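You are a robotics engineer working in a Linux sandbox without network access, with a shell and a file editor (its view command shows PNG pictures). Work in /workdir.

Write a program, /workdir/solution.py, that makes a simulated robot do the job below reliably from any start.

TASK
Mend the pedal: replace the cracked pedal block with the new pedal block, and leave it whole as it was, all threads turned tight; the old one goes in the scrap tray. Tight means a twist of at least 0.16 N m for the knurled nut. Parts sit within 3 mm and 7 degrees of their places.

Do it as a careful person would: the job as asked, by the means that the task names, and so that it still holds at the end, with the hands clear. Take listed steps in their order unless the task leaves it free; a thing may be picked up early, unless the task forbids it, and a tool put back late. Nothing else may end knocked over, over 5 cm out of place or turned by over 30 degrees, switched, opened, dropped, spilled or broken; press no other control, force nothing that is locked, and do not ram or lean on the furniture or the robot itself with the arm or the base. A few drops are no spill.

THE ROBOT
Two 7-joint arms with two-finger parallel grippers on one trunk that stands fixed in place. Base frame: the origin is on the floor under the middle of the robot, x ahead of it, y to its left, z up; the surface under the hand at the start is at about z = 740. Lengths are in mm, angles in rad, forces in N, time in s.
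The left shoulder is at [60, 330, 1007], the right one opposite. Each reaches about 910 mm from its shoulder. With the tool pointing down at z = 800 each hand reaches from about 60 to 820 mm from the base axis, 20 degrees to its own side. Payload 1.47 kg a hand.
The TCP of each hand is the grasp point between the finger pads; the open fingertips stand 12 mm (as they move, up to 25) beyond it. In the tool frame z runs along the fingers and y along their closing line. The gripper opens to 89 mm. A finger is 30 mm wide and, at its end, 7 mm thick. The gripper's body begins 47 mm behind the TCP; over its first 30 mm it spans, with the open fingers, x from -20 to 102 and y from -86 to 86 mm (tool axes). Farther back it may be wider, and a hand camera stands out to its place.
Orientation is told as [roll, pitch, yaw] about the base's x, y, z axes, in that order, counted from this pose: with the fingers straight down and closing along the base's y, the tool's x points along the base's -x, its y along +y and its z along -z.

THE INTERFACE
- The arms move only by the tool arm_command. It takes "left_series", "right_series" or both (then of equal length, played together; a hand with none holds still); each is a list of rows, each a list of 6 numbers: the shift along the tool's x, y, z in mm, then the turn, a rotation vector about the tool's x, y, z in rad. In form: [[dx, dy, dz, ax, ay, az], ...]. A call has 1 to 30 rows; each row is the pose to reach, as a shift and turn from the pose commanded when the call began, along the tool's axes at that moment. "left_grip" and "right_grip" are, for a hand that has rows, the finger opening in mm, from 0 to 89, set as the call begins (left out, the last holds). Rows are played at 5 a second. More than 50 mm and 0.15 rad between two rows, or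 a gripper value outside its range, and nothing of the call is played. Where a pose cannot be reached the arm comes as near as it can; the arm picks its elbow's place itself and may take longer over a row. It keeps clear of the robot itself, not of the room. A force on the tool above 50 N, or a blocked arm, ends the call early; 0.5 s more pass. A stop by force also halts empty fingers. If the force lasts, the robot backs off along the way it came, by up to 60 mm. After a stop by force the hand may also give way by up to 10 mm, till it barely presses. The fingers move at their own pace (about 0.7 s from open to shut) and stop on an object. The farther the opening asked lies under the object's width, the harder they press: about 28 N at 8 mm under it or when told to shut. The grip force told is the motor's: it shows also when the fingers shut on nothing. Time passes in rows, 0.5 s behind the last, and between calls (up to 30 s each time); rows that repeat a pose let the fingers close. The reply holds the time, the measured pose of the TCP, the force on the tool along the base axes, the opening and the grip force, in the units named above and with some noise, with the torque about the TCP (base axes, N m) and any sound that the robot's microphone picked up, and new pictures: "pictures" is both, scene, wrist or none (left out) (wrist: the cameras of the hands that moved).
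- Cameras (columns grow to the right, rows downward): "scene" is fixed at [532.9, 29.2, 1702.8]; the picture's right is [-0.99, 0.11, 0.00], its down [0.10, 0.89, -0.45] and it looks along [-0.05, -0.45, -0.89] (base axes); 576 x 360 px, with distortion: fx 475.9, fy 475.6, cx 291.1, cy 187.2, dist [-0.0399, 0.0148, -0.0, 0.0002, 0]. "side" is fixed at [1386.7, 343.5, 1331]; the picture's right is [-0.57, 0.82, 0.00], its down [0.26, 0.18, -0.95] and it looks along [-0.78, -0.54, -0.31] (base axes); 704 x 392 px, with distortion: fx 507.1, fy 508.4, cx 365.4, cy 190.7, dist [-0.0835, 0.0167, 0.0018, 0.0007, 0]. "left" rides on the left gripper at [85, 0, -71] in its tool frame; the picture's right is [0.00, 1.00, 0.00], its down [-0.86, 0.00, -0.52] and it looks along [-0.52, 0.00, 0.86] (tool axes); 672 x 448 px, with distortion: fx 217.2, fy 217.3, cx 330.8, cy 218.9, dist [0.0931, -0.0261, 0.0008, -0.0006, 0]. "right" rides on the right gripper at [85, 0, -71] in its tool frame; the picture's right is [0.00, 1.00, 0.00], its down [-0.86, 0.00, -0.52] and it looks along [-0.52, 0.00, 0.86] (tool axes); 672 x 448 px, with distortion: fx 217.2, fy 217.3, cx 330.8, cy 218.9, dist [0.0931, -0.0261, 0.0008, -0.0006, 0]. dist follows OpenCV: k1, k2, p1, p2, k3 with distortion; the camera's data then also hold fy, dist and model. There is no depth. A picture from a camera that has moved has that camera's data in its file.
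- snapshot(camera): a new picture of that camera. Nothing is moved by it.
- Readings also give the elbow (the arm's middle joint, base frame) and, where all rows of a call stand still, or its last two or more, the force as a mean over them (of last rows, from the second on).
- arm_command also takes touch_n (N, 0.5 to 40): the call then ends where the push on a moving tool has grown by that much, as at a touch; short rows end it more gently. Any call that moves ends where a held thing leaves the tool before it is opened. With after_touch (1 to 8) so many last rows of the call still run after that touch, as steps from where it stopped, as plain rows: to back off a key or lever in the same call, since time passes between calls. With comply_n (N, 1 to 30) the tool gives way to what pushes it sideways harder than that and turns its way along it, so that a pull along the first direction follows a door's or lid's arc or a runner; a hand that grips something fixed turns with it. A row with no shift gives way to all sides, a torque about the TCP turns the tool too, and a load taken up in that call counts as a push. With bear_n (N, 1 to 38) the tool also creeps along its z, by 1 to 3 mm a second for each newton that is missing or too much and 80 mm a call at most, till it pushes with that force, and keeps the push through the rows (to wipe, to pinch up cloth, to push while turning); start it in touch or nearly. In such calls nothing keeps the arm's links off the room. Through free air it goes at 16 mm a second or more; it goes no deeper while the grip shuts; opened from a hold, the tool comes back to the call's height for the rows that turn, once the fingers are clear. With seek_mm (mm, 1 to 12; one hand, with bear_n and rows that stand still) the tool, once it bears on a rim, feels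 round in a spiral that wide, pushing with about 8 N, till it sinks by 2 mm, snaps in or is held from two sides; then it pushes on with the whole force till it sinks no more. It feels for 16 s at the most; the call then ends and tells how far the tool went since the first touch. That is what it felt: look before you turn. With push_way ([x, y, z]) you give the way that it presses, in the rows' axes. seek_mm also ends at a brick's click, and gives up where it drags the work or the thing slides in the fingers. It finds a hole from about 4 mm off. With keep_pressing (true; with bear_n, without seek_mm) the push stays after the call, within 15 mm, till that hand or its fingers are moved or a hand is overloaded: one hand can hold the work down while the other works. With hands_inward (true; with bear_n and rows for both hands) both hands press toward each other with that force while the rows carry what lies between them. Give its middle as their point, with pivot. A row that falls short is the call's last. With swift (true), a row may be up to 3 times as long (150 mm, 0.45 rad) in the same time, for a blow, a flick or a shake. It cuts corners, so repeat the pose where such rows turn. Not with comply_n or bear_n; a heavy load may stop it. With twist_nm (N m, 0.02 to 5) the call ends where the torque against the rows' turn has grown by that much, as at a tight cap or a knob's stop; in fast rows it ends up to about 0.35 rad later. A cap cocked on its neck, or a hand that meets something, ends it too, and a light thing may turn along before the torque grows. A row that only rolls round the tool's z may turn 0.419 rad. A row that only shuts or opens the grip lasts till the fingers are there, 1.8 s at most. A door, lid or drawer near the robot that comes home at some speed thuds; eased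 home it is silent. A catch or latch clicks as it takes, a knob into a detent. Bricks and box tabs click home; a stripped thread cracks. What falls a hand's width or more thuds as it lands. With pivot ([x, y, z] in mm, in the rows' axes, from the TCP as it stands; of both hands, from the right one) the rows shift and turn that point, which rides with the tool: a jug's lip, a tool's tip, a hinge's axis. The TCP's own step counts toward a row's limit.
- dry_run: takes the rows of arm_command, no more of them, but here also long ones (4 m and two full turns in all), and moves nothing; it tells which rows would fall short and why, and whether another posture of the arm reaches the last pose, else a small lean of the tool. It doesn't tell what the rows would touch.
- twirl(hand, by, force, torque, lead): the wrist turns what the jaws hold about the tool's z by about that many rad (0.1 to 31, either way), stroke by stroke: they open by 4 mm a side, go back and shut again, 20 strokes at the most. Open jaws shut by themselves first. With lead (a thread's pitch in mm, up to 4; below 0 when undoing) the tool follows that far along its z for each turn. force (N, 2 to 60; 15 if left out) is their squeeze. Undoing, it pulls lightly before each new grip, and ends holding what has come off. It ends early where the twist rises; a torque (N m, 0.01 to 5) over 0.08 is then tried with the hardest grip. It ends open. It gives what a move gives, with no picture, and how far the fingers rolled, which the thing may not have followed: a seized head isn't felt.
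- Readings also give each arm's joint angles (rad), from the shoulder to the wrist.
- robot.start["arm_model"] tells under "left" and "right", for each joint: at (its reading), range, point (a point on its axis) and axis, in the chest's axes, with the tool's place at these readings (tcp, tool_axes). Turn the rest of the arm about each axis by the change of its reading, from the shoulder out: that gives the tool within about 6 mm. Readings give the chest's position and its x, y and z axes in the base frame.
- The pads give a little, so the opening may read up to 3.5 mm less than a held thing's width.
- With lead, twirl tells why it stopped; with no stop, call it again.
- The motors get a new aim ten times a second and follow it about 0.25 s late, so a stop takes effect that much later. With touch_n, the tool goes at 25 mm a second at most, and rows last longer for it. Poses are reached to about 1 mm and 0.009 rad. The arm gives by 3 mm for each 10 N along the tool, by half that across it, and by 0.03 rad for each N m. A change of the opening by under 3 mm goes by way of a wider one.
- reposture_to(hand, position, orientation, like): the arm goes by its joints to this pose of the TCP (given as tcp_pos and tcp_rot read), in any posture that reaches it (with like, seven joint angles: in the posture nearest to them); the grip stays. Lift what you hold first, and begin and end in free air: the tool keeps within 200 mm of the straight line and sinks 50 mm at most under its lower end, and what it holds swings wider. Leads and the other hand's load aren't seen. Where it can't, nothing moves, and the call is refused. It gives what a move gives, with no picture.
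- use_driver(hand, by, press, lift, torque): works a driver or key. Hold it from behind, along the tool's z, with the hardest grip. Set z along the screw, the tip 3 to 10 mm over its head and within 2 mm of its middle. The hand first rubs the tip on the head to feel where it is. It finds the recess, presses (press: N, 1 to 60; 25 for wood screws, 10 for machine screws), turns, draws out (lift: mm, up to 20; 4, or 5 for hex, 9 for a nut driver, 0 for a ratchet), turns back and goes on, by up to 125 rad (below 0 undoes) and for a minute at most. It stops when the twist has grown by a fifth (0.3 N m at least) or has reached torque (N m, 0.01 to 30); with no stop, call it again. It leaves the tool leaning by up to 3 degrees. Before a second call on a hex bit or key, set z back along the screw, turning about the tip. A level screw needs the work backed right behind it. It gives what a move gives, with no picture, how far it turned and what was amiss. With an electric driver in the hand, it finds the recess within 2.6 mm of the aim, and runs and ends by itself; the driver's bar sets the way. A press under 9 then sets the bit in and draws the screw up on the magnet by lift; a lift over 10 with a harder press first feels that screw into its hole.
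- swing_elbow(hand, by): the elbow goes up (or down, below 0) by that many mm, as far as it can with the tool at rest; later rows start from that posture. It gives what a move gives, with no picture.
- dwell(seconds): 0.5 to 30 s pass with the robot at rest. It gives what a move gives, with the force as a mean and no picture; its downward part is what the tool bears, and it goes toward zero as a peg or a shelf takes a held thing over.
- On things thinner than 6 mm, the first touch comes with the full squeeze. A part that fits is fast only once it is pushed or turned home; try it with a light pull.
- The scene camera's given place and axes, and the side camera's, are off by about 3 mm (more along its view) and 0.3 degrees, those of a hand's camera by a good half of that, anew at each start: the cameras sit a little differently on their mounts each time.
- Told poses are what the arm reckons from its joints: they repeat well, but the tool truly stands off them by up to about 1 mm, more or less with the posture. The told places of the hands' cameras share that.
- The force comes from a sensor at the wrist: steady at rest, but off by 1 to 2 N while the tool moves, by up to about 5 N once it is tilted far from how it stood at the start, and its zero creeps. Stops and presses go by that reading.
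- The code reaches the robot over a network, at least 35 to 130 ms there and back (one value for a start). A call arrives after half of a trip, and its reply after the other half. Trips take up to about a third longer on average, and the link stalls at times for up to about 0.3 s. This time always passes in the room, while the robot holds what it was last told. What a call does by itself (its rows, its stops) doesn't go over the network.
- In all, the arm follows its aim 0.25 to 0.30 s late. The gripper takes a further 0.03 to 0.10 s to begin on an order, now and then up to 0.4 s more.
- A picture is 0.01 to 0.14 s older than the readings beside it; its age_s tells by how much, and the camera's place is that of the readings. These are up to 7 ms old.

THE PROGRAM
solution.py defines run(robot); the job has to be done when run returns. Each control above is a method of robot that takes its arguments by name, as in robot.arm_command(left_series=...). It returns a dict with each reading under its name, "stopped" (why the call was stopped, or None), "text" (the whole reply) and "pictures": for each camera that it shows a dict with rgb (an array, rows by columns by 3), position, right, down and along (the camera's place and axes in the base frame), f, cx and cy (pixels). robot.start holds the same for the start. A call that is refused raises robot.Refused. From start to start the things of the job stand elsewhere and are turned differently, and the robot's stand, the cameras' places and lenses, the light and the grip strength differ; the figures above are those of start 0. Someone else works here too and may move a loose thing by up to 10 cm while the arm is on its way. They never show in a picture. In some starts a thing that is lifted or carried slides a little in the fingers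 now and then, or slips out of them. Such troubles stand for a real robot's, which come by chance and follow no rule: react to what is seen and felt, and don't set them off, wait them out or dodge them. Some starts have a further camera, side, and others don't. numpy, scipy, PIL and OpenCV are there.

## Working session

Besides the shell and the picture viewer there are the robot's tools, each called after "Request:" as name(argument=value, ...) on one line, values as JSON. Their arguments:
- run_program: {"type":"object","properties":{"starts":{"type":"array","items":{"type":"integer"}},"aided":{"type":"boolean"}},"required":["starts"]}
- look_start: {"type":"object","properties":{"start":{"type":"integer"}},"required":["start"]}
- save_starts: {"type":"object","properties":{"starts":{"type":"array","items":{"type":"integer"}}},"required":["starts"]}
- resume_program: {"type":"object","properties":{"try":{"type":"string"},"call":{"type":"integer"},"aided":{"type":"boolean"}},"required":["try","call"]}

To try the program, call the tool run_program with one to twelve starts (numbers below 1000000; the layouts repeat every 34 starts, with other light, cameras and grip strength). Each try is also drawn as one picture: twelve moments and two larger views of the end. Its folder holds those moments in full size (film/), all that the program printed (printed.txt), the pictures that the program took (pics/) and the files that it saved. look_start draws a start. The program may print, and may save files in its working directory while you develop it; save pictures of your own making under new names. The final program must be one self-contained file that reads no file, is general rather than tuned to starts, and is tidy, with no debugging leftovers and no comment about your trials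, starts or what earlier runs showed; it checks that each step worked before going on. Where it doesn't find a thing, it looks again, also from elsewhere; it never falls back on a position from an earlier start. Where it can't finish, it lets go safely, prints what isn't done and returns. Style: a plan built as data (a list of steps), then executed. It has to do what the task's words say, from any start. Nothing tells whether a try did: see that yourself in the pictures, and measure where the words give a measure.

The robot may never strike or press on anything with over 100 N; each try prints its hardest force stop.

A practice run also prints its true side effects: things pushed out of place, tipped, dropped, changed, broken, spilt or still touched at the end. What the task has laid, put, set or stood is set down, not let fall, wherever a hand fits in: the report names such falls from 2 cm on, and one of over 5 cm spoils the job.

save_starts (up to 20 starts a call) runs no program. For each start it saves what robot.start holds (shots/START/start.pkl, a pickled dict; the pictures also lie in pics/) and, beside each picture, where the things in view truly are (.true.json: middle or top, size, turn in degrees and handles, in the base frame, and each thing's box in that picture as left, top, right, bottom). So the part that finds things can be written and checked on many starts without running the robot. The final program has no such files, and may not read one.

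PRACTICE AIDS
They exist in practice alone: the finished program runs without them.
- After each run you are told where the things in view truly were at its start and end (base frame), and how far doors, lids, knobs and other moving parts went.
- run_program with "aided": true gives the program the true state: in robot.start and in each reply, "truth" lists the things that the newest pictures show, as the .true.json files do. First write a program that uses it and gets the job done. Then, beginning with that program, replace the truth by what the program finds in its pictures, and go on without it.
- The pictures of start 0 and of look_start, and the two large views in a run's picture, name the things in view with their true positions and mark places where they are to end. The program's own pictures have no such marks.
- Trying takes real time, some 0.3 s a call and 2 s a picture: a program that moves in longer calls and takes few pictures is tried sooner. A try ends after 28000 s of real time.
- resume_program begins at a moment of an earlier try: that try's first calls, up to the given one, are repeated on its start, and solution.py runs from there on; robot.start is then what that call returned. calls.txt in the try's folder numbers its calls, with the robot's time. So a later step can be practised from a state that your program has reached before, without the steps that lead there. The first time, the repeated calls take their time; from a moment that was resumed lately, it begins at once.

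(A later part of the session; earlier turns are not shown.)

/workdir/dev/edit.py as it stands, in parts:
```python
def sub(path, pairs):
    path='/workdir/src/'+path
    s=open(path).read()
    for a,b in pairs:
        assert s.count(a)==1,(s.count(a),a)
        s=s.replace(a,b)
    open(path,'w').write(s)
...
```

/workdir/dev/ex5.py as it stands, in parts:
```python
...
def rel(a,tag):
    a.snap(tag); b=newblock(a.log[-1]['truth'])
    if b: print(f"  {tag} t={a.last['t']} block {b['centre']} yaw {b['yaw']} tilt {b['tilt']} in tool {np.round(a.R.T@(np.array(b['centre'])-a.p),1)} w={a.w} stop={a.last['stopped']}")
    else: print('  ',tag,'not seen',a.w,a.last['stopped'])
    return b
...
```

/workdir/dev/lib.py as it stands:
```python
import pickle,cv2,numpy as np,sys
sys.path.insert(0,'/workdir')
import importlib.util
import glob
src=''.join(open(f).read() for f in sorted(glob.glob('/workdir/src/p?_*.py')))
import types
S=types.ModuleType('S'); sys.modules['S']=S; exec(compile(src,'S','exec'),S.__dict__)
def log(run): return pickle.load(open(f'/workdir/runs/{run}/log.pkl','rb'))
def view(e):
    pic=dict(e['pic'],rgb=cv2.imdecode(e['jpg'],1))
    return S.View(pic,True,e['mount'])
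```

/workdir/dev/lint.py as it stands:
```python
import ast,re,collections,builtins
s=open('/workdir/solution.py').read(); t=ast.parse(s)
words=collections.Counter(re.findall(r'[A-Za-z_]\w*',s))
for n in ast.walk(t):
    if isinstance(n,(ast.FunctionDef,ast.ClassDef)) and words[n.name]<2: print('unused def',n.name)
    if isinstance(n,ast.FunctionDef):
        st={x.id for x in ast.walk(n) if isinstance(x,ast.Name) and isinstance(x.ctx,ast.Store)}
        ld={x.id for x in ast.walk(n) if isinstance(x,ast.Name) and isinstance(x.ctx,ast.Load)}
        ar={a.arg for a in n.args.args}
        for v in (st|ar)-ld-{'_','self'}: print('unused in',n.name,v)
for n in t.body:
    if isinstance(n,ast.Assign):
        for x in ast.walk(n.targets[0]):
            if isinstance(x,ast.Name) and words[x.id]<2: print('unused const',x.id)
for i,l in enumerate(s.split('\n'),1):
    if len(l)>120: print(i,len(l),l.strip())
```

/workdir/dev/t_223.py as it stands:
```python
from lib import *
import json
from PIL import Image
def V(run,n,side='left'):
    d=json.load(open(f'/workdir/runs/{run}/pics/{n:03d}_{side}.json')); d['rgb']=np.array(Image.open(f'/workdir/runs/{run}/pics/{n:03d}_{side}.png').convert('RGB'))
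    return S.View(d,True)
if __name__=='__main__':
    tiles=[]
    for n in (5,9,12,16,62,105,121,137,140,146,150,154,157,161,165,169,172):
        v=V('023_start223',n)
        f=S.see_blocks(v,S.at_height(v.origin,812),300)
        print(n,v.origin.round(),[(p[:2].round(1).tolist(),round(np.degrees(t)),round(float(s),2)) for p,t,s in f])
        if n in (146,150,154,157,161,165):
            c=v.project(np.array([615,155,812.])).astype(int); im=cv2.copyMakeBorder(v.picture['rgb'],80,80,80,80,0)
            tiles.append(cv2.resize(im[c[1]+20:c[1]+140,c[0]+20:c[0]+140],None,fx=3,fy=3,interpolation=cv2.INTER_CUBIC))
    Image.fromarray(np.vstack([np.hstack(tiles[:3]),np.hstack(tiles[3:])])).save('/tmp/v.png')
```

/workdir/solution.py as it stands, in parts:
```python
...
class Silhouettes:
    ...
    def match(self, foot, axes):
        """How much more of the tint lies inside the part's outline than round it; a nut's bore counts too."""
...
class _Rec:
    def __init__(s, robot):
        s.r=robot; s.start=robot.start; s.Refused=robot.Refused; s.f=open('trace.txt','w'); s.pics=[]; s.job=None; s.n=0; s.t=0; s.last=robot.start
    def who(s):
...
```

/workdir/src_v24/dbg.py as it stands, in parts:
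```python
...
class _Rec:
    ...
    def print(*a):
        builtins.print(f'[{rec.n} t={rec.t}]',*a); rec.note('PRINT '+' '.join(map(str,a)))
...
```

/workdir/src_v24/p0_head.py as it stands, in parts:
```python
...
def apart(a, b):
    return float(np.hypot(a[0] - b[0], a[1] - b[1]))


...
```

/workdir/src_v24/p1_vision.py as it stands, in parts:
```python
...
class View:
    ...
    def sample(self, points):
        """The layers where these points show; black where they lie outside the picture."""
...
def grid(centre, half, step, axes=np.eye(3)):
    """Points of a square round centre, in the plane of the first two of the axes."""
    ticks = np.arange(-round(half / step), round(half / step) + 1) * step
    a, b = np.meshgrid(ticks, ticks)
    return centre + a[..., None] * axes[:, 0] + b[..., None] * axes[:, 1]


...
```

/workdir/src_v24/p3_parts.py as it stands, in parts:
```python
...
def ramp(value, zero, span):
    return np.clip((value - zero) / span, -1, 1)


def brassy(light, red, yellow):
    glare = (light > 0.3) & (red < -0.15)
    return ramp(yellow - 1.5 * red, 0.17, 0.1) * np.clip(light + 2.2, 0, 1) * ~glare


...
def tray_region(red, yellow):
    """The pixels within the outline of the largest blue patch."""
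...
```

View /tmp/v.png

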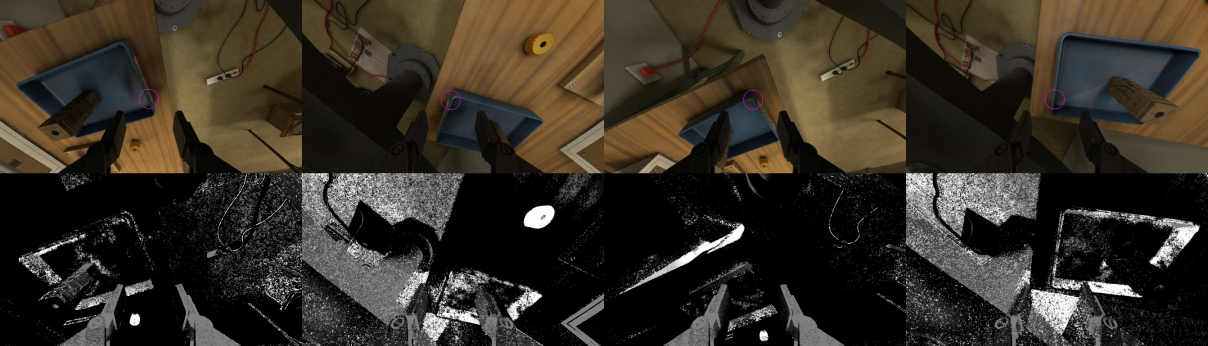

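```bash
cd /workdir/dev && cat > t_brass.py <<'EOF'
from t_223 import *
run='024_start230'
for n in (252,264,304):
    v=V(run,n); L=v.layers; m=S.brassy(*np.moveaxis(L,-1,0))>0.3
    reg=S.tray_region(L[...,1],L[...,2]); px=L[m&reg]
    print('tray px',len(px),np.percentile(px,[5,50,95],axis=0).round(2).T.tolist())
out=[]
for r in sorted(glob.glob('/workdir/runs/01[5-8]*/log.pkl')):
    k=0
    for e in log(r.split('/')[-2]):
        if 'look_round' not in e['tag'] and 'pick_up.look' not in e['tag']: continue
        for t in e['truth']:
            if t['name']=='knurled nut' and t['centre'][2]<770 and S.apart(t['centre'],e['p'])<60 and k<8:
                v=view(e); px=v.sample(S.grid(np.array(t['centre'],float),6,1.5)).reshape(-1,3); px=px[S.brassy(*px.T)>0.3]; out.append(px); k+=1
px=np.vstack(out); print('nut px',len(px),np.percentile(px,[0.5,2,5,50,95],axis=0).round(2).T.tolist())
for th in (-0.1,-0.15,-0.2,-0.25): print(th,(px[:,2]<th).mean().round(3))
EOF
time python t_brass.py
```

```text
tray px 2512 [[-1.81, -1.31, -0.74], [-0.79, -0.64, -0.55], [-0.78, -0.69, -0.59]]
tray px 4304 [[-1.47, -1.07, -0.58], [-0.77, -0.65, -0.55], [-0.77, -0.7, -0.58]]
tray px 7242 [[-1.65, -0.93, -0.34], [-0.78, -0.65, -0.56], [-0.76, -0.69, -0.6]]
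nut px 21478 [[-1.63, -1.25, -0.89, -0.15, 0.43], [-0.22, -0.15, -0.12, 0.0, 0.18], [0.06, 0.14, 0.21, 0.47, 1.08]]
-0.1 0.0
-0.15 0.0
-0.2 0.0
-0.25 0.0
real	0m5.602s
user	0m4.669s
sys	0m0.883s
```

Request:
resume_program(try="024_start230", call=215, aided=true)

```text
start 230: the program ran to its end; ended at 668 s after 162 calls; force stops 0; side effects: none; picture: runs/025_start230/film.png
truly, at the start (base frame, mm): pedal block middle [617.0, 66.0, 826.0], turned -135.0 degrees; pedal block middle [607.0, 149.0, 776.0], turned 165.0 degrees; pedal barrel middle [594.0, 42.0, 825.0], turned -135.0 degrees; pedal end plate middle [594.0, 42.0, 870.0], turned -135.0 degrees; knurled nut middle [617.0, 66.0, 874.0], turned -135.0 degrees; knurled nut middle [571.0, 19.0, 874.0], turned -135.0 degrees; cracked pedal block middle [571.0, 19.0, 826.0], turned -135.0 degrees; scrap tray top [396.0, -4.0, 744.0], turned -130.0 degrees; scrap tray middle [396.0, -4.0, 755.0], turned -130.0 degrees
truly, at the end (base frame, mm): pedal block middle [617.0, 66.0, 826.0], turned -135.0 degrees; pedal block middle [570.0, 19.0, 826.0], turned 135.0 degrees; pedal barrel middle [594.0, 42.0, 825.0], turned -135.0 degrees; pedal end plate middle [594.0, 42.0, 870.0], turned -135.0 degrees; knurled nut middle [487.0, 102.0, 749.0], turned -135.0 degrees; knurled nut middle [678.0, 186.0, 749.0], turned 179.0 degrees; cracked pedal block middle [411.0, -17.0, 780.0], turned 135.0 degrees; scrap tray top [396.0, -4.0, 744.0], turned -130.0 degrees; leaflet middle [749.0, -53.0, 873.0], turned -132.0 degrees; scrap tray middle [396.0, -4.0, 755.0], turned -130.0 degrees; saddle washer middle [767.0, 319.0, 758.0], turned -135.0 degrees
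[23 t=435.4] FOUND second nut fallen tilt 90 ('knurled', 90, [0, -1, 0])
[36 t=460.9] stand it up: the second nut has left the fingers
[63 t=500.6] FOUND second nut fallen tilt 90 ('knurled', 90, [0, 1, 0])
[110 t=578.8] FOUND second nut fallen tilt 90 ('knurled', 90, [0, 0, 0])
[157 t=659.2] FOUND second nut table tilt 0 ('knurled', 0, [0, 0, 0])
[157 t=659.2] {'first nut': ('table', array([487., 103., 740.])), 'second nut': ('table', array([678., 186., 740.])), 'end plate': ('pedal', array([594.,  43., 862.])), 'cracked block': ('tray', array([411., -17., 744.])), 'new block': ('pedal', array([571.,  19., 790.]))}
```

```bash
cd /workdir && cat > /tmp/e.py <<'EOF'
import sys; sys.path.insert(0,'dev')
from edit import sub, between
sub('p3_parts.py',[('''    return ramp(yellow - 1.5 * red, 0.17, 0.1) * np.clip(light + 2.2, 0, 1) * ~glare
''','''    golden = np.minimum(ramp(yellow - 1.5 * red, 0.17, 0.1), ramp(yellow, -0.15, 0.1))
    return golden * np.clip(light + 2.2, 0, 1) * ~glare
''')])
EOF
python /tmp/e.py && ./build.sh final && python dev/lint.py; cp solution.py final_v26.py; cd dev && python t_230b.py; tail -5 ../solution.py
```

```text
1707 ../solution.py
unused in pedal_candidates score
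[594.14215233  42.62964222 740.        ] 84.0 [ 0.74965071 -0.66183367  0.        ] [15.49573339] [ True]
(220, 223, 227) [(0.75, [775, 138, 751], 90), (0.71, [487, 103, 749], 0), (0.39, [409, 166, 751], 90), (0.35, [420, -15, 755], 90), (0.28, [341, -86, 752], 49)]
 way 256.86928796568606 (array([765., 151., 771.]), array([ 0.25, -0.25, -0.94]))
(270, 273, 276) [(1.29, [778, 141, 751], 90), (0.5, [492, 104, 751], 90), (0.37, [421, -8, 755], 90), (0.26, [634, 50, 764], 49), (0.25, [538, 298, 751], 90)]
 way 318.0074341561641 (array([768., 160., 770.]), array([ 0.1 , -0.15, -0.98]))
(280, 283, 286) [(0.51, [487, 101, 749], 0), (0.43, [552, -141, 752], 49), (0.4, [775, 138, 751], 90), (0.4, [412, -25, 755], 90), (0.33, [344, 99, 751], 90)]
                break
    if undone:
        print("Not done:", "; ".join(step.what for step in undone))
    else:
        print("The pedal is mended, and the cracked block is in the scrap tray.")
```

Request:
run_program(starts=[229,239,240,241,242,243,244,245,246,247,248,249])

```text
start 229: the program ran to its end; ended at 610 s after 280 calls; force stops 0; side effects: none; picture: runs/026_start229/film.png
truly, at the start (base frame, mm): pedal block middle [582.0, 172.0, 826.0], turned -135.0 degrees; pedal block middle [593.0, 427.0, 776.0], turned 161.0 degrees; pedal barrel middle [559.0, 148.0, 825.0], turned -135.0 degrees; pedal end plate middle [559.0, 148.0, 870.0], turned -135.0 degrees; knurled nut middle [582.0, 172.0, 874.0], turned -135.0 degrees; knurled nut middle [535.0, 125.0, 874.0], turned -135.0 degrees; cracked pedal block middle [535.0, 125.0, 826.0], turned -135.0 degrees; scrap tray top [405.0, 64.0, 744.0], turned -147.0 degrees; scrap tray middle [405.0, 64.0, 755.0], turned -147.0 degrees
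truly, at the end (base frame, mm): pedal block middle [582.0, 172.0, 826.0], turned -135.0 degrees; pedal block middle [536.0, 125.0, 826.0], turned -135.0 degrees; pedal barrel middle [559.0, 148.0, 825.0], turned -135.0 degrees; pedal end plate middle [559.0, 149.0, 870.0], turned -135.0 degrees; knurled nut middle [582.0, 172.0, 874.0], turned 68.0 degrees; knurled nut middle [535.0, 125.0, 874.0], turned 45.0 degrees; cracked pedal block middle [397.0, 55.0, 780.0], turned -176.0 degrees; scrap tray top [405.0, 64.0, 744.0], turned -147.0 degrees; leaflet middle [717.0, 48.0, 873.0], turned -133.0 degrees; scrap tray middle [405.0, 64.0, 755.0], turned -147.0 degrees
The pedal is mended, and the cracked block is in the scrap tray.

start 239: the program ran to its end; ended at 729 s after 347 calls; force stops 0; side effects: none; picture: runs/026_start239/film.png
truly, at the start (base frame, mm): pedal block middle [653.0, 101.0, 826.0], turned -135.0 degrees; pedal block middle [742.0, 115.0, 776.0], turned 160.0 degrees; pedal barrel middle [629.0, 78.0, 825.0], turned -135.0 degrees; pedal end plate middle [629.0, 78.0, 870.0], turned -135.0 degrees; knurled nut middle [653.0, 101.0, 874.0], turned -135.0 degrees; knurled nut middle [606.0, 54.0, 874.0], turned -135.0 degrees; cracked pedal block middle [606.0, 54.0, 826.0], turned -135.0 degrees; scrap tray top [543.0, 172.0, 744.0], turned 146.0 degrees; scrap tray middle [543.0, 172.0, 755.0], turned 146.0 degrees
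truly, at the end (base frame, mm): pedal block middle [653.0, 101.0, 826.0], turned -135.0 degrees; pedal block middle [606.0, 54.0, 826.0], turned -135.0 degrees; pedal barrel middle [629.0, 78.0, 825.0], turned -135.0 degrees; pedal end plate middle [630.0, 77.0, 870.0], turned -135.0 degrees; knurled nut middle [653.0, 101.0, 874.0], turned 8.0 degrees; knurled nut middle [606.0, 54.0, 874.0], turned -73.0 degrees; cracked pedal block middle [540.0, 167.0, 780.0], turned -170.0 degrees; scrap tray top [543.0, 172.0, 744.0], turned 146.0 degrees; leaflet middle [748.0, -76.0, 873.0], turned -136.0 degrees; scrap tray middle [543.0, 172.0, 755.0], turned 146.0 degrees
screw on the second nut: the second nut has left the fingers
The pedal is mended, and the cracked block is in the scrap tray.

start 240: the program ran to its end; ended at 579 s after 263 calls; force stops 0; side effects: none; picture: runs/026_start240/film.png
truly, at the start (base frame, mm): pedal block middle [440.0, 483.0, 826.0], turned -90.0 degrees; pedal block middle [469.0, 633.0, 776.0], turned -67.0 degrees; pedal barrel middle [440.0, 450.0, 825.0], turned -90.0 degrees; pedal end plate middle [440.0, 450.0, 870.0], turned -90.0 degrees; knurled nut middle [440.0, 483.0, 874.0], turned -90.0 degrees; knurled nut middle [440.0, 417.0, 874.0], turned -90.0 degrees; cracked pedal block middle [440.0, 417.0, 826.0], turned -90.0 degrees; scrap tray top [344.0, 316.0, 744.0], turned 74.0 degrees; leaflet middle [615.0, 471.0, 873.0], turned -90.0 degrees; scrap tray middle [344.0, 316.0, 755.0], turned 74.0 degrees
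truly, at the end (base frame, mm): pedal block middle [440.0, 483.0, 826.0], turned -90.0 degrees; pedal block middle [440.0, 417.0, 826.0], turned -90.0 degrees; pedal barrel middle [440.0, 450.0, 825.0], turned -90.0 degrees; pedal end plate middle [440.0, 450.0, 870.0], turned -90.0 degrees; knurled nut middle [440.0, 483.0, 874.0], turned -137.0 degrees; knurled nut middle [440.0, 417.0, 874.0], turned 140.0 degrees; cracked pedal block middle [341.0, 305.0, 780.0], turned 161.0 degrees; scrap tray top [344.0, 316.0, 744.0], turned 74.0 degrees; leaflet middle [615.0, 471.0, 873.0], turned -90.0 degrees; scrap tray middle [344.0, 316.0, 755.0], turned 74.0 degrees; saddle washer middle [367.0, 768.0, 758.0], turned -90.0 degrees
The pedal is mended, and the cracked block is in the scrap tray.

start 241: the program ran to its end; ended at 674 s after 369 calls; force stops 0; side effects: pedal nut on the floor; picture: runs/026_start241/film.png
truly, at the start (base frame, mm): pedal block middle [582.0, 101.0, 826.0], turned -135.0 degrees; pedal block middle [669.0, 305.0, 776.0], turned 89.0 degrees; pedal barrel middle [559.0, 78.0, 825.0], turned -135.0 degrees; pedal end plate middle [559.0, 78.0, 870.0], turned -135.0 degrees; knurled nut middle [582.0, 101.0, 874.0], turned -135.0 degrees; knurled nut middle [535.0, 54.0, 874.0], turned -135.0 degrees; cracked pedal block middle [535.0, 54.0, 826.0], turned -135.0 degrees; scrap tray top [383.0, 27.0, 744.0], turned -161.0 degrees; saddle wing nut middle [687.0, 399.0, 760.0], turned -45.0 degrees; scrap tray middle [383.0, 27.0, 755.0], turned -161.0 degrees; saddle washer middle [732.0, 354.0, 758.0], turned -135.0 degrees; saddle wing nut middle [733.0, 444.0, 760.0], turned -45.0 degrees
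truly, at the end (base frame, mm): pedal block middle [582.0, 101.0, 826.0], turned -135.0 degrees; pedal block middle [535.0, 54.0, 826.0], turned 135.0 degrees; pedal barrel middle [559.0, 78.0, 825.0], turned -135.0 degrees; pedal end plate middle [558.0, 78.0, 870.0], turned -136.0 degrees; knurled nut middle [-421.0, 935.0, 11.0], turned 137.0 degrees; knurled nut middle [535.0, 54.0, 874.0], turned -35.0 degrees; cracked pedal block middle [376.0, 21.0, 780.0], turned -167.0 degrees; scrap tray top [383.0, 27.0, 744.0], turned -161.0 degrees; scrap tray middle [383.0, 27.0, 755.0], turned -161.0 degrees; saddle wing nut middle [687.0, 399.0, 760.0], turned -45.0 degrees; leaflet middle [721.0, -29.0, 873.0], turned -132.0 degrees; saddle washer middle [732.0, 354.0, 758.0], turned -135.0 degrees; rubber pad middle [776.0, 310.0, 755.0], turned -135.0 degrees; saddle wing nut middle [733.0, 444.0, 760.0], turned -45.0 degrees; saddle washer middle [777.0, 400.0, 758.0], turned -135.0 degrees; rubber pad middle [822.0, 355.0, 755.0], turned -135.0 degrees
take off the end plate: the end plate has left the fingers
put on the new block: the new block has left the fingers
screw on the first nut: the first nut has left the fingers
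screw on the first nut: the fingers missed the first nut
screw on the first nut: the first nut is nowhere to be seen
screw on the first nut: the first nut isn't seen standing anywhere
screw on the first nut: the first nut is nowhere to be seen
screw on the first nut: the first nut isn't seen standing anywhere
Not done: screw on the first nut; tighten the first nut; tighten the second nut; check the pedal; lift the hand clear

start 242: the program ran to its end; ended at 672 s after 309 calls; force stops 0; side effects: none; picture: runs/026_start242/film.png
truly, at the start (base frame, mm): pedal block middle [653.0, 30.0, 826.0], turned -135.0 degrees; pedal block middle [610.0, 155.0, 776.0], turned 20.0 degrees; pedal barrel middle [629.0, 7.0, 825.0], turned -135.0 degrees; pedal end plate middle [629.0, 7.0, 870.0], turned -135.0 degrees; knurled nut middle [653.0, 30.0, 874.0], turned -135.0 degrees; knurled nut middle [606.0, -16.0, 874.0], turned -135.0 degrees; cracked pedal block middle [606.0, -16.0, 826.0], turned -135.0 degrees; scrap tray top [470.0, -74.0, 744.0], turned 38.0 degrees; scrap tray middle [470.0, -74.0, 755.0], turned 38.0 degrees
truly, at the end (base frame, mm): pedal block middle [653.0, 30.0, 826.0], turned -135.0 degrees; pedal block middle [606.0, -17.0, 826.0], turned 45.0 degrees; pedal barrel middle [629.0, 7.0, 825.0], turned -135.0 degrees; pedal end plate middle [629.0, 8.0, 870.0], turned -135.0 degrees; knurled nut middle [653.0, 30.0, 874.0], turned -83.0 degrees; knurled nut middle [606.0, -16.0, 874.0], turned -8.0 degrees; cracked pedal block middle [467.0, -77.0, 780.0], turned 135.0 degrees; scrap tray top [470.0, -74.0, 744.0], turned 38.0 degrees; leaflet middle [735.0, -143.0, 873.0], turned -141.0 degrees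; scrap tray middle [470.0, -74.0, 755.0], turned 38.0 degrees; saddle washer middle [803.0, 284.0, 758.0], turned -135.0 degrees; rubber pad middle [847.0, 239.0, 755.0], turned -135.0 degrees
screw on the second nut: the fingers missed the second nut
The pedal is mended, and the cracked block is in the scrap tray.

start 243: the program ran to its end; ended at 860 s after 366 calls; force stops 0; side effects: none; picture: runs/026_start243/film.png
truly, at the start (base frame, mm): pedal block middle [582.0, 101.0, 826.0], turned -135.0 degrees; pedal block middle [667.0, 193.0, 776.0], turned -137.0 degrees; pedal barrel middle [559.0, 78.0, 825.0], turned -135.0 degrees; pedal end plate middle [559.0, 78.0, 870.0], turned -135.0 degrees; knurled nut middle [582.0, 101.0, 874.0], turned -135.0 degrees; knurled nut middle [535.0, 54.0, 874.0], turned -135.0 degrees; cracked pedal block middle [535.0, 54.0, 826.0], turned -135.0 degrees; scrap tray top [385.0, 0.0, 744.0], turned -134.0 degrees; scrap tray middle [385.0, 0.0, 755.0], turned -134.0 degrees
truly, at the end (base frame, mm): pedal block middle [582.0, 101.0, 826.0], turned -135.0 degrees; pedal block middle [535.0, 54.0, 826.0], turned -45.0 degrees; pedal barrel middle [559.0, 78.0, 825.0], turned -135.0 degrees; pedal end plate middle [559.0, 77.0, 870.0], turned -135.0 degrees; knurled nut middle [582.0, 101.0, 874.0], turned 47.0 degrees; knurled nut middle [535.0, 54.0, 874.0], turned 66.0 degrees; cracked pedal block middle [390.0, -13.0, 780.0], turned 134.0 degrees; scrap tray top [385.0, 0.0, 744.0], turned -134.0 degrees; leaflet middle [721.0, 0.0, 873.0], turned -137.0 degrees; scrap tray middle [385.0, 0.0, 755.0], turned -134.0 degrees
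The pedal is mended, and the cracked block is in the scrap tray.

start 244: the program ran to its end; ended at 592 s after 263 calls; force stops 0; side effects: none; picture: runs/026_start244/film.png
truly, at the start (base frame, mm): pedal block middle [582.0, 101.0, 826.0], turned -135.0 degrees; pedal block middle [682.0, 149.0, 776.0], turned 171.0 degrees; pedal barrel middle [559.0, 78.0, 825.0], turned -135.0 degrees; pedal end plate middle [559.0, 78.0, 870.0], turned -135.0 degrees; knurled nut middle [582.0, 101.0, 874.0], turned -135.0 degrees; knurled nut middle [535.0, 54.0, 874.0], turned -135.0 degrees; cracked pedal block middle [535.0, 54.0, 826.0], turned -135.0 degrees; scrap tray top [374.0, -18.0, 744.0], turned -135.0 degrees; scrap tray middle [374.0, -18.0, 755.0], turned -135.0 degrees
truly, at the end (base frame, mm): pedal block middle [582.0, 101.0, 826.0], turned -135.0 degrees; pedal block middle [536.0, 55.0, 826.0], turned -45.0 degrees; pedal barrel middle [559.0, 78.0, 825.0], turned -135.0 degrees; pedal end plate middle [559.0, 78.0, 870.0], turned -135.0 degrees; knurled nut middle [582.0, 101.0, 874.0], turned 42.0 degrees; knurled nut middle [535.0, 54.0, 874.0], turned 90.0 degrees; cracked pedal block middle [373.0, -24.0, 780.0], turned 46.0 degrees; scrap tray top [374.0, -18.0, 744.0], turned -135.0 degrees; leaflet middle [715.0, -17.0, 873.0], turned -136.0 degrees; scrap tray middle [374.0, -18.0, 755.0], turned -135.0 degrees; saddle washer middle [732.0, 354.0, 758.0], turned -135.0 degrees
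The pedal is mended, and the cracked block is in the scrap tray.

start 245: the program ran to its end; ended at 614 s after 276 calls; force stops 0; side effects: none; picture: runs/026_start245/film.png
truly, at the start (base frame, mm): pedal block middle [390.0, 533.0, 826.0], turned -90.0 degrees; pedal block middle [451.0, 451.0, 776.0], turned -107.0 degrees; pedal barrel middle [390.0, 500.0, 825.0], turned -90.0 degrees; pedal end plate middle [390.0, 500.0, 870.0], turned -90.0 degrees; knurled nut middle [390.0, 533.0, 874.0], turned -90.0 degrees; knurled nut middle [390.0, 467.0, 874.0], turned -90.0 degrees; cracked pedal block middle [390.0, 467.0, 826.0], turned -90.0 degrees; scrap tray top [317.0, 375.0, 744.0], turned -101.0 degrees; leaflet middle [585.0, 482.0, 873.0], turned -92.0 degrees; scrap tray middle [317.0, 375.0, 755.0], turned -101.0 degrees; rubber pad middle [380.0, 818.0, 755.0], turned -90.0 degrees; saddle washer middle [317.0, 818.0, 758.0], turned -90.0 degrees; nose spacer middle [506.0, 818.0, 771.0], turned -90.0 degrees
truly, at the end (base frame, mm): pedal block middle [390.0, 533.0, 826.0], turned -90.0 degrees; pedal block middle [391.0, 467.0, 826.0], turned 0.0 degrees; pedal barrel middle [390.0, 500.0, 825.0], turned -90.0 degrees; pedal end plate middle [390.0, 500.0, 870.0], turned -90.0 degrees; knurled nut middle [390.0, 533.0, 874.0], turned -147.0 degrees; knurled nut middle [390.0, 467.0, 874.0], turned 92.0 degrees; cracked pedal block middle [309.0, 378.0, 780.0], turned 162.0 degrees; scrap tray top [317.0, 375.0, 744.0], turned -101.0 degrees; leaflet middle [585.0, 482.0, 873.0], turned -92.0 degrees; scrap tray middle [317.0, 375.0, 755.0], turned -101.0 degrees
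The pedal is mended, and the cracked block is in the scrap tray.

start 246: the program ran to its end; ended at 668 s after 312 calls; force stops 0; side effects: none; picture: runs/026_start246/film.png
truly, at the start (base frame, mm): pedal block middle [440.0, 533.0, 826.0], turned -90.0 degrees; pedal block middle [449.0, 370.0, 776.0], turned 176.0 degrees; pedal barrel middle [440.0, 500.0, 825.0], turned -90.0 degrees; pedal end plate middle [440.0, 500.0, 870.0], turned -90.0 degrees; knurled nut middle [440.0, 533.0, 874.0], turned -90.0 degrees; knurled nut middle [440.0, 467.0, 874.0], turned -90.0 degrees; cracked pedal block middle [440.0, 467.0, 826.0], turned -90.0 degrees; scrap tray top [335.0, 327.0, 744.0], turned -86.0 degrees; leaflet middle [605.0, 485.0, 873.0], turned -89.0 degrees
truly, at the end (base frame, mm): pedal block middle [440.0, 533.0, 826.0], turned -90.0 degrees; pedal block middle [440.0, 467.0, 826.0], turned -90.0 degrees; pedal barrel middle [440.0, 500.0, 825.0], turned -90.0 degrees; pedal end plate middle [440.0, 499.0, 870.0], turned -90.0 degrees; knurled nut middle [440.0, 533.0, 874.0], turned -136.0 degrees; knurled nut middle [440.0, 467.0, 874.0], turned -161.0 degrees; cracked pedal block middle [344.0, 320.0, 780.0], turned 178.0 degrees; scrap tray top [335.0, 327.0, 744.0], turned -86.0 degrees; leaflet middle [605.0, 485.0, 873.0], turned -89.0 degrees; scrap tray middle [335.0, 327.0, 755.0], turned -86.0 degrees
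screw on the second nut: the second nut has left the fingers
The pedal is mended, and the cracked block is in the scrap tray.

start 247: the program ran to its end; ended at 582 s after 263 calls; force stops 0; side effects: none; picture: runs/026_start247/film.png
truly, at the start (base frame, mm): pedal block middle [617.0, 66.0, 826.0], turned -135.0 degrees; pedal block middle [625.0, 185.0, 776.0], turned 146.0 degrees; pedal barrel middle [594.0, 42.0, 825.0], turned -135.0 degrees; pedal end plate middle [594.0, 42.0, 870.0], turned -135.0 degrees; knurled nut middle [617.0, 66.0, 874.0], turned -135.0 degrees; knurled nut middle [571.0, 19.0, 874.0], turned -135.0 degrees; cracked pedal block middle [571.0, 19.0, 826.0], turned -135.0 degrees; scrap tray top [427.0, -10.0, 744.0], turned -162.0 degrees; scrap tray middle [427.0, -10.0, 755.0], turned -162.0 degrees; leaflet middle [731.0, -80.0, 873.0], turned -142.0 degrees
truly, at the end (base frame, mm): pedal block middle [617.0, 66.0, 826.0], turned -135.0 degrees; pedal block middle [571.0, 19.0, 826.0], turned -135.0 degrees; pedal barrel middle [594.0, 42.0, 825.0], turned -135.0 degrees; pedal end plate middle [593.0, 42.0, 870.0], turned -135.0 degrees; knurled nut middle [617.0, 66.0, 874.0], turned 15.0 degrees; knurled nut middle [571.0, 19.0, 874.0], turned 26.0 degrees; cracked pedal block middle [422.0, -12.0, 780.0], turned 108.0 degrees; scrap tray top [427.0, -10.0, 744.0], turned -162.0 degrees; leaflet middle [731.0, -80.0, 873.0], turned -142.0 degrees; scrap tray middle [427.0, -10.0, 755.0], turned -162.0 degrees; saddle washer middle [767.0, 319.0, 758.0], turned -135.0 degrees
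The pedal is mended, and the cracked block is in the scrap tray.

start 248: the program ran to its end; ended at 674 s after 296 calls; force stops 0; side effects: none; picture: runs/026_start248/film.png
truly, at the start (base frame, mm): pedal block middle [540.0, 533.0, 826.0], turned -90.0 degrees; pedal block middle [550.0, 644.0, 776.0], turned 150.0 degrees; pedal barrel middle [540.0, 500.0, 825.0], turned -90.0 degrees; pedal end plate middle [540.0, 500.0, 870.0], turned -90.0 degrees; knurled nut middle [540.0, 533.0, 874.0], turned -90.0 degrees; knurled nut middle [540.0, 467.0, 874.0], turned -90.0 degrees; cracked pedal block middle [540.0, 467.0, 826.0], turned -90.0 degrees; scrap tray top [442.0, 355.0, 744.0], turned -102.0 degrees; scrap tray middle [442.0, 355.0, 755.0], turned -102.0 degrees
truly, at the end (base frame, mm): pedal block middle [540.0, 533.0, 826.0], turned -90.0 degrees; pedal block middle [541.0, 467.0, 826.0], turned 180.0 degrees; pedal barrel middle [540.0, 500.0, 825.0], turned -90.0 degrees; pedal end plate middle [541.0, 500.0, 870.0], turned -90.0 degrees; knurled nut middle [540.0, 533.0, 874.0], turned 111.0 degrees; knurled nut middle [540.0, 467.0, 874.0], turned -157.0 degrees; cracked pedal block middle [445.0, 350.0, 780.0], turned -106.0 degrees; scrap tray top [442.0, 355.0, 744.0], turned -102.0 degrees; leaflet middle [726.0, 523.0, 873.0], turned -96.0 degrees; scrap tray middle [442.0, 355.0, 755.0], turned -102.0 degrees; saddle washer middle [467.0, 818.0, 758.0], turned -90.0 degrees
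The pedal is mended, and the cracked block is in the scrap tray.

start 249: the program ran to its end; ended at 646 s after 297 calls; force stops 0; side effects: none; picture: runs/026_start249/film.png
truly, at the start (base frame, mm): pedal block middle [582.0, 101.0, 826.0], turned -135.0 degrees; pedal block middle [593.0, 155.0, 776.0], turned -12.0 degrees; pedal barrel middle [559.0, 78.0, 825.0], turned -135.0 degrees; pedal end plate middle [559.0, 78.0, 870.0], turned -135.0 degrees; knurled nut middle [582.0, 101.0, 874.0], turned -135.0 degrees; knurled nut middle [535.0, 54.0, 874.0], turned -135.0 degrees; cracked pedal block middle [535.0, 54.0, 826.0], turned -135.0 degrees; scrap tray top [380.0, 21.0, 744.0], turned -116.0 degrees; scrap tray middle [380.0, 21.0, 755.0], turned -116.0 degrees
truly, at the end (base frame, mm): pedal block middle [582.0, 101.0, 826.0], turned -135.0 degrees; pedal block middle [535.0, 54.0, 826.0], turned -45.0 degrees; pedal barrel middle [559.0, 78.0, 825.0], turned -135.0 degrees; pedal end plate middle [558.0, 77.0, 870.0], turned -135.0 degrees; knurled nut middle [582.0, 101.0, 874.0], turned 45.0 degrees; knurled nut middle [535.0, 54.0, 874.0], turned -21.0 degrees; cracked pedal block middle [378.0, 20.0, 780.0], turned 64.0 degrees; scrap tray top [380.0, 21.0, 744.0], turned -116.0 degrees; leaflet middle [732.0, -14.0, 873.0], turned -140.0 degrees; scrap tray middle [380.0, 21.0, 755.0], turned -116.0 degrees; saddle washer middle [732.0, 354.0, 758.0], turned -135.0 degrees
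The pedal is mended, and the cracked block is in the scrap tray.
```

```bash
cd /workdir/dev; for s in 229 239 240 241 242 243 244 245 246 247 248 249; do echo -n "$s:$(grep -ac twirl ../runs/026_start$s/calls.txt) "; done; echo; cat > t_seq.py <<'EOF'
from t_223 import *
import os
run,lo,cnt=sys.argv[1],int(sys.argv[2]),int(sys.argv[3]); side=sys.argv[4] if len(sys.argv)>4 else 'left'
ns=sorted(int(f[:3]) for f in os.listdir(f'/workdir/runs/{run}/pics') if f.endswith(side+'.png'))
print([(n,V(run,n,side).origin.round().astype(int).tolist()) for n in ns if n>=lo][:cnt+8])
tiles=[]
for n in [n for n in ns if n>=lo][:cnt]:
    t=cv2.resize(V(run,n,side).picture['rgb'][:380],(336,190),interpolation=cv2.INTER_AREA); cv2.putText(t,str(n),(3,14),0,0.5,(255,0,255),1); tiles.append(t)
while len(tiles)%4: tiles.append(tiles[0]*0)
Image.fromarray(np.vstack([np.hstack(tiles[i:i+4]) for i in range(0,len(tiles),4)])).save('/tmp/v.png')
EOF
python t_seq.py 026_start241 275 16
```

```text
229:4 239:4 240:4 241:0 242:5 243:18 244:4 245:4 246:6 247:4 248:9 249:5 
[(303, [570, 186, 998]), (305, [570, 186, 879]), (309, [571, 186, 845]), (324, [524, 38, 1032]), (327, [660, 67, 1032]), (330, [590, 185, 1032]), (334, [597, 196, 1032]), (337, [717, 265, 1033]), (340, [614, 357, 1032]), (343, [415, -95, 1032]), (346, [553, -110, 1032]), (349, [522, 25, 1032]), (353, [359, 111, 1031]), (356, [495, 139, 1032]), (359, [425, 258, 1032]), (362, [598, -41, 1031]), (364, [659, 56, 1032]), (366, [516, -128, 1031]), (368, [515, 15, 1032]), (371, [492, -66, 1031]), (375, [630, -64, 1032]), (378, [584, 67, 1032]), (381, [600, 69, 1032]), (384, [731, 111, 1032])]
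```

View /tmp/v.png

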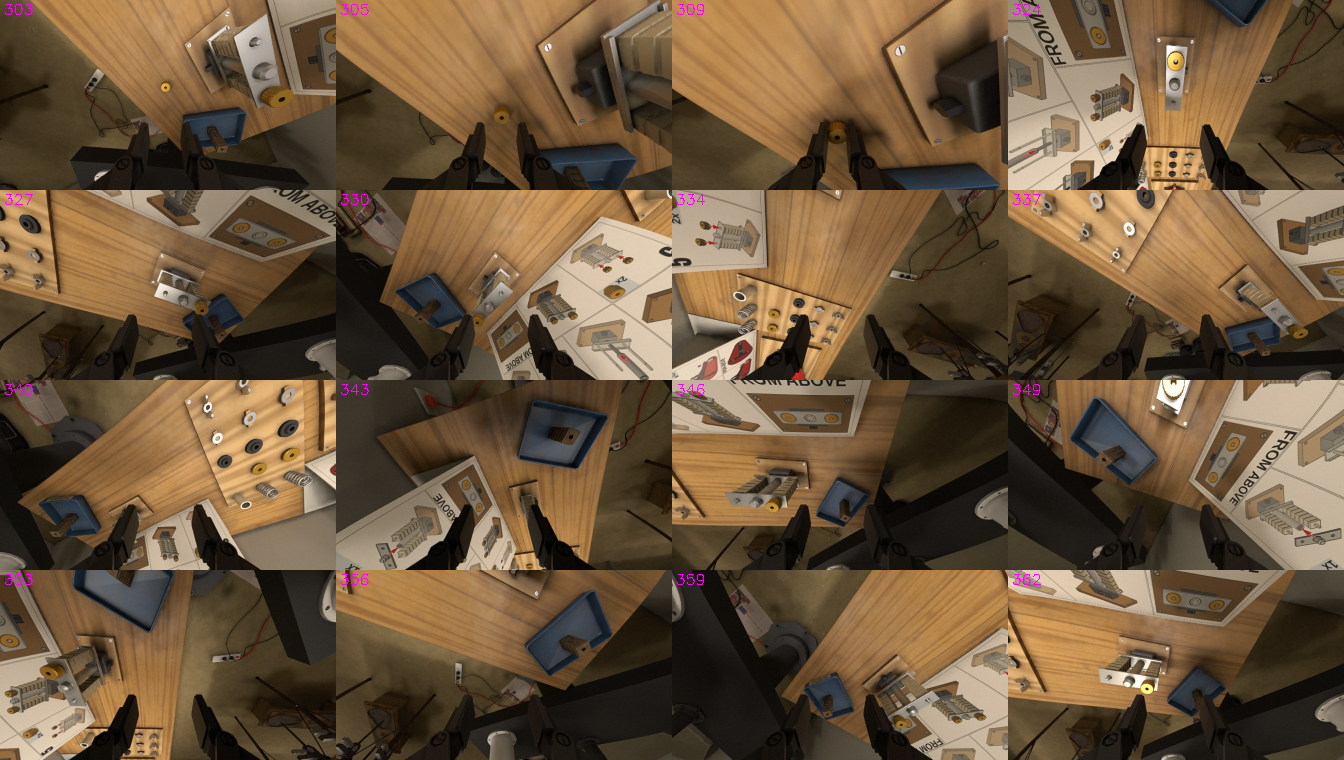

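```bash
cd /workdir/dev && cat > t_slips.py <<'EOF'
from lib import *
import re,os
rows=[]
for f in sorted(glob.glob('/workdir/runs/0[0-2]*/trace.txt')):
    run=f.split('/')[-2]
    src=open(f.replace('trace.txt','solution.py')).read() if os.path.exists(f.replace('trace.txt','solution.py')) else ''
    L=open(f,errors='ignore').read().split('\n'); prev=None
    try: pics=log(run)
    except Exception: continue
    for i,l in enumerate(L):
        m=re.match(r'(\d+) t=([\d.]+) (\S*) (\{.*?\}) rows=(\d+) p=\[(.*?)\].* w=([\d.]+) gf=([\d.]+)',l)
        if not m: continue
        n,who,opt,p,w,gf=int(m[1]),m[3],m[4],np.array(eval(m[6])),float(m[7]),float(m[8])
        if prev and 'nut' in who and 19<prev[2]<23 and prev[3]>8 and 'stroke' not in who and 'shut_on' not in who and 'let_go' not in who and 'tighten' not in who and (w<12 or (w>26 and 'grip' in opt and 'travel' not in who)):
            nxt=[e for e in pics if e['n']>n][:6]; known=[e for e in pics if e['n']<n][-1]['parts']
            c=[t for e in nxt for t in e['truth'] if t['name']=='knurled nut' and t['centre'][2]<860 and not any(v[0]=='table' and S.apart(v[1],t['centre'])<4 and S.apart(v[1],prev[1])>4 for k,v in known.items() if 'nut' in k)]
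            if c:
                q=np.array(c[0]['centre']); a,b=prev[1][:2],p[:2]; d=b-a; s=np.clip((q[:2]-a)@d/max(d@d,1e-6),0,1)
                print(run,'real' if w<12 else 'test',who.split('.',1)[-1][-34:],'z %d>%d'%(prev[1][2]-770,p[2]-770),'run %d'%np.linalg.norm(d),'off %d'%np.linalg.norm(q[:2]-a-s*d),'tilt',c[0]['tilt'])
            else: print(run,'real' if w<12 else 'test',who[-34:],'z %d>%d'%(prev[1][2]-770,p[2]-770),'not seen')
        prev=(n,p,w,gf)
EOF
python t_slips.py | cut -c1-110; sed -n 1,40p drop2.py | cut -c1-200
```

```text
012_start68 test put_on_nut.grip z 132>132 not seen
012_start68 test put_on_nut.grip z 133>134 not seen
012_start69 test put_on_nut.grip z 134>134 not seen
012_start69 test put_on_nut.grip z 133>133 not seen
012_start75 test put_on_nut.grip z 132>132 not seen
012_start75 test put_on_nut.grip z 132>132 not seen
012_start82 test put_on_nut.grip z 131>131 not seen
012_start82 test put_on_nut.grip z 131>131 not seen
012_start99 test grip z 133>133 run 1 off 168 tilt 0
012_start99 test put_on_nut.grip z 133>133 not seen
015_start103 test put_on_nut.grip z 135>135 not seen
015_start103 test put_on_nut.grip z 133>134 not seen
015_start105 test put_on_nut.grip z 135>135 not seen
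015_start105 test put_on_nut.grip z 134>135 not seen
015_start106 test put_on_nut.grip z 134>134 not seen
015_start106 test put_on_nut.grip z 134>134 not seen
015_start108 test put_on_nut.grip z 134>134 not seen
015_start108 test put_on_nut.grip z 134>134 not seen
015_start110 test put_on_nut.grip z 133>133 not seen
015_start110 test grip z 133>133 run 0 off 127 tilt 0
015_start110 test put_on_nut.grip z 134>134 not seen
015_start111 test put_on_nut.grip z 133>133 not seen
015_start111 test put_on_nut.grip z 133>132 not seen
015_start112 test put_on_nut.grip z 135>135 not seen
015_start112 test put_on_nut.grip z 135>135 not seen
015_start114 test grip z 133>133 run 0 off 165 tilt 0
015_start114 test put_on_nut.grip z 133>133 not seen
015_start121 test put_on_nut.grip z 133>132 not seen
015_start125 test put_on_nut.grip z 134>134 not seen
015_start125 test put_on_nut.grip z 134>134 not seen
015_start81 test put_on_nut.grip z 132>132 not seen
015_start81 test put_on_nut.grip z 132>132 not seen
017_start118 test put_on_nut.grip z 134>134 not seen
017_start118 test put_on_nut.grip z 134>134 not seen
017_start119 real _dropping_travel.travel.sweep.roll z 166>164 run 0 off 21 tilt 90
017_start127 test put_on_nut.grip z 135>135 not seen
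017_start127 test put_on_nut.grip z 135>135 not seen
017_start129 test put_on_nut.grip z 134>135 not seen
017_start129 test put_on_nut.grip z 135>135 not seen
017_start131 test put_on_nut.grip z 133>133 not seen
017_start131 test put_on_nut.grip z 133>133 not seen
018_start137 test put_on_nut.grip z 134>134 not seen
018_start137 test put_on_nut.grip z 135>135 not seen
018_start143 test put_on_nut.grip z 134>134 not seen
018_start143 test put_on_nut.grip z 132>132 not seen
018_start147 test put_on_nut.grip z 135>135 not seen
018_start147 test put_on_nut.grip z 134>134 not seen
018_start148 test put_on_nut.grip z 135>134 not seen
018_start148 test put_on_nut.grip z 135>135 not seen
018_start149 test put_on_nut.grip z 133>133 not seen
018_start149 test put_on_nut.grip z 133>133 not seen
018_start150 test put_on_nut.grip z 134>135 not seen
018_start150 test put_on_nut.grip z 135>135 not seen
018_start153 test put_on_nut.grip z 135>135 not seen
018_start159 test put_on_nut.grip z 134>134 not seen
018_start159 test put_on_nut.grip z 133>133 not seen
018_start166 test put_on_nut.grip z 133>133 not seen
018_start166 test put_on_nut.grip z 133>133 not seen
018_start167 test put_on_nut.grip z 132>132 not seen
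018_start167 test put_on_nut.grip z 133>133 not seen
018_start168 test put_on_nut.grip z 134>134 not seen
018_start168 test put_on_nut.grip z 134>134 not seen
018_start169 real .bring_over_seat.travel.sweep.roll z 162>162 run 1 off 19 tilt 90
018_start169 test put_on_nut.grip z 133>133 not seen
018_start169 test put_on_nut.grip z 133>133 not seen


# ======== development only: deliberate drops, to try the recovery ========
_travel=Job.travel
DROPPED=set(); TUMBLE=0.6
def _dropping_travel(job,point,rotation,grip=None,height=0.0):
    part,arm=job.load,job.arm
    if part and part.name not in DROPPED:
        DROPPED.add(part.name)
        rng=np.random.default_rng(int(job.centre[0]*100)+len(part.name)+ord(part.name[0]))
        job.rise()
        if rng.random()<TUMBLE:
            spot,yaw=job.free_spot(part)
            _travel(job,*job.pose_for(part,spot,yaw)); base=arm.aim_rotation
            for _ in range(200):
                axis=base[:,0]*rng.choice([-1,1]) if part.kind is PLATE else heading(rng.uniform(0,6.3))
                rot=turned(axis,rng.uniform(0.8,1.05) if part.kind is not BLOCK else 0.6)@base
                p=spot-at_height(rot@part.middle,(part.points@rot[2]).min())+rng.uniform(*{18:(35,60),15:(45,80),72:(10,20)}[part.kind.height])*UP
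                if job.clearance(p+hand_points(40)@rot.T)>15 and (p+hand_points(40)@rot.T)[:,2].min()>spot[2]+10 and arm.slack(p,rot)>10:
                    arm.move(at_height(p,arm.aim[2]),rot); arm.move(p,rot,step=15); break
            arm.grip(part.kind.width+25); print('TUMBLE',part.name)
        else:
            p=at_height(arm.position+rng.uniform(0.4,1.0)*(point-arm.position),job.travel_height())
            if part.name=='new block': p=at_height(arm.position+rng.uniform(0,0.5)*(point-arm.position),job.travel_height())
            rot=turned(heading(rng.uniform(0,6.3)),rng.uniform(0.03,0.25))@arm.aim_rotation
            arm.move(p,rot); arm.grip(part.kind.width+4); print('DROP',part.name)
        part.put('lost',job.level(arm.position,0),STANDING)
        raise Setback('dropped')
    _travel(job,point,rotation,grip,height)
Job.travel=_dropping_travel
GONE=set()
_attempt=attempt
def attempt(job,step):
    if step.arguments and step.arguments[0] in GONE: return True
    if 'screw on' in step.what and GONE or 'tighten' in step.what or 'check the' in step.what: return True
    ok=_attempt(job,step)
    if not ok and step.arguments:
        GONE.add(step.arguments[0]); _attempt(job,LET_GO); print('GONE',step.what); return True
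    return ok
ATTEMPTS=4
```

```bash
cd /workdir/dev && python t_seq.py 026_start242 180 12
```

```text
[(198, [796, 117, 998]), (200, [796, 118, 879]), (210, [645, 76, 1030]), (213, [776, 122, 1031]), (216, [690, 231, 1032]), (222, [678, 118, 877]), (228, [805, 174, 878]), (235, [711, 275, 877]), (239, [806, 195, 998]), (241, [806, 195, 880]), (245, [806, 196, 844]), (279, [607, 87, 997]), (281, [607, 88, 879]), (285, [608, 87, 844]), (354, [689, -53, 1020])]
```

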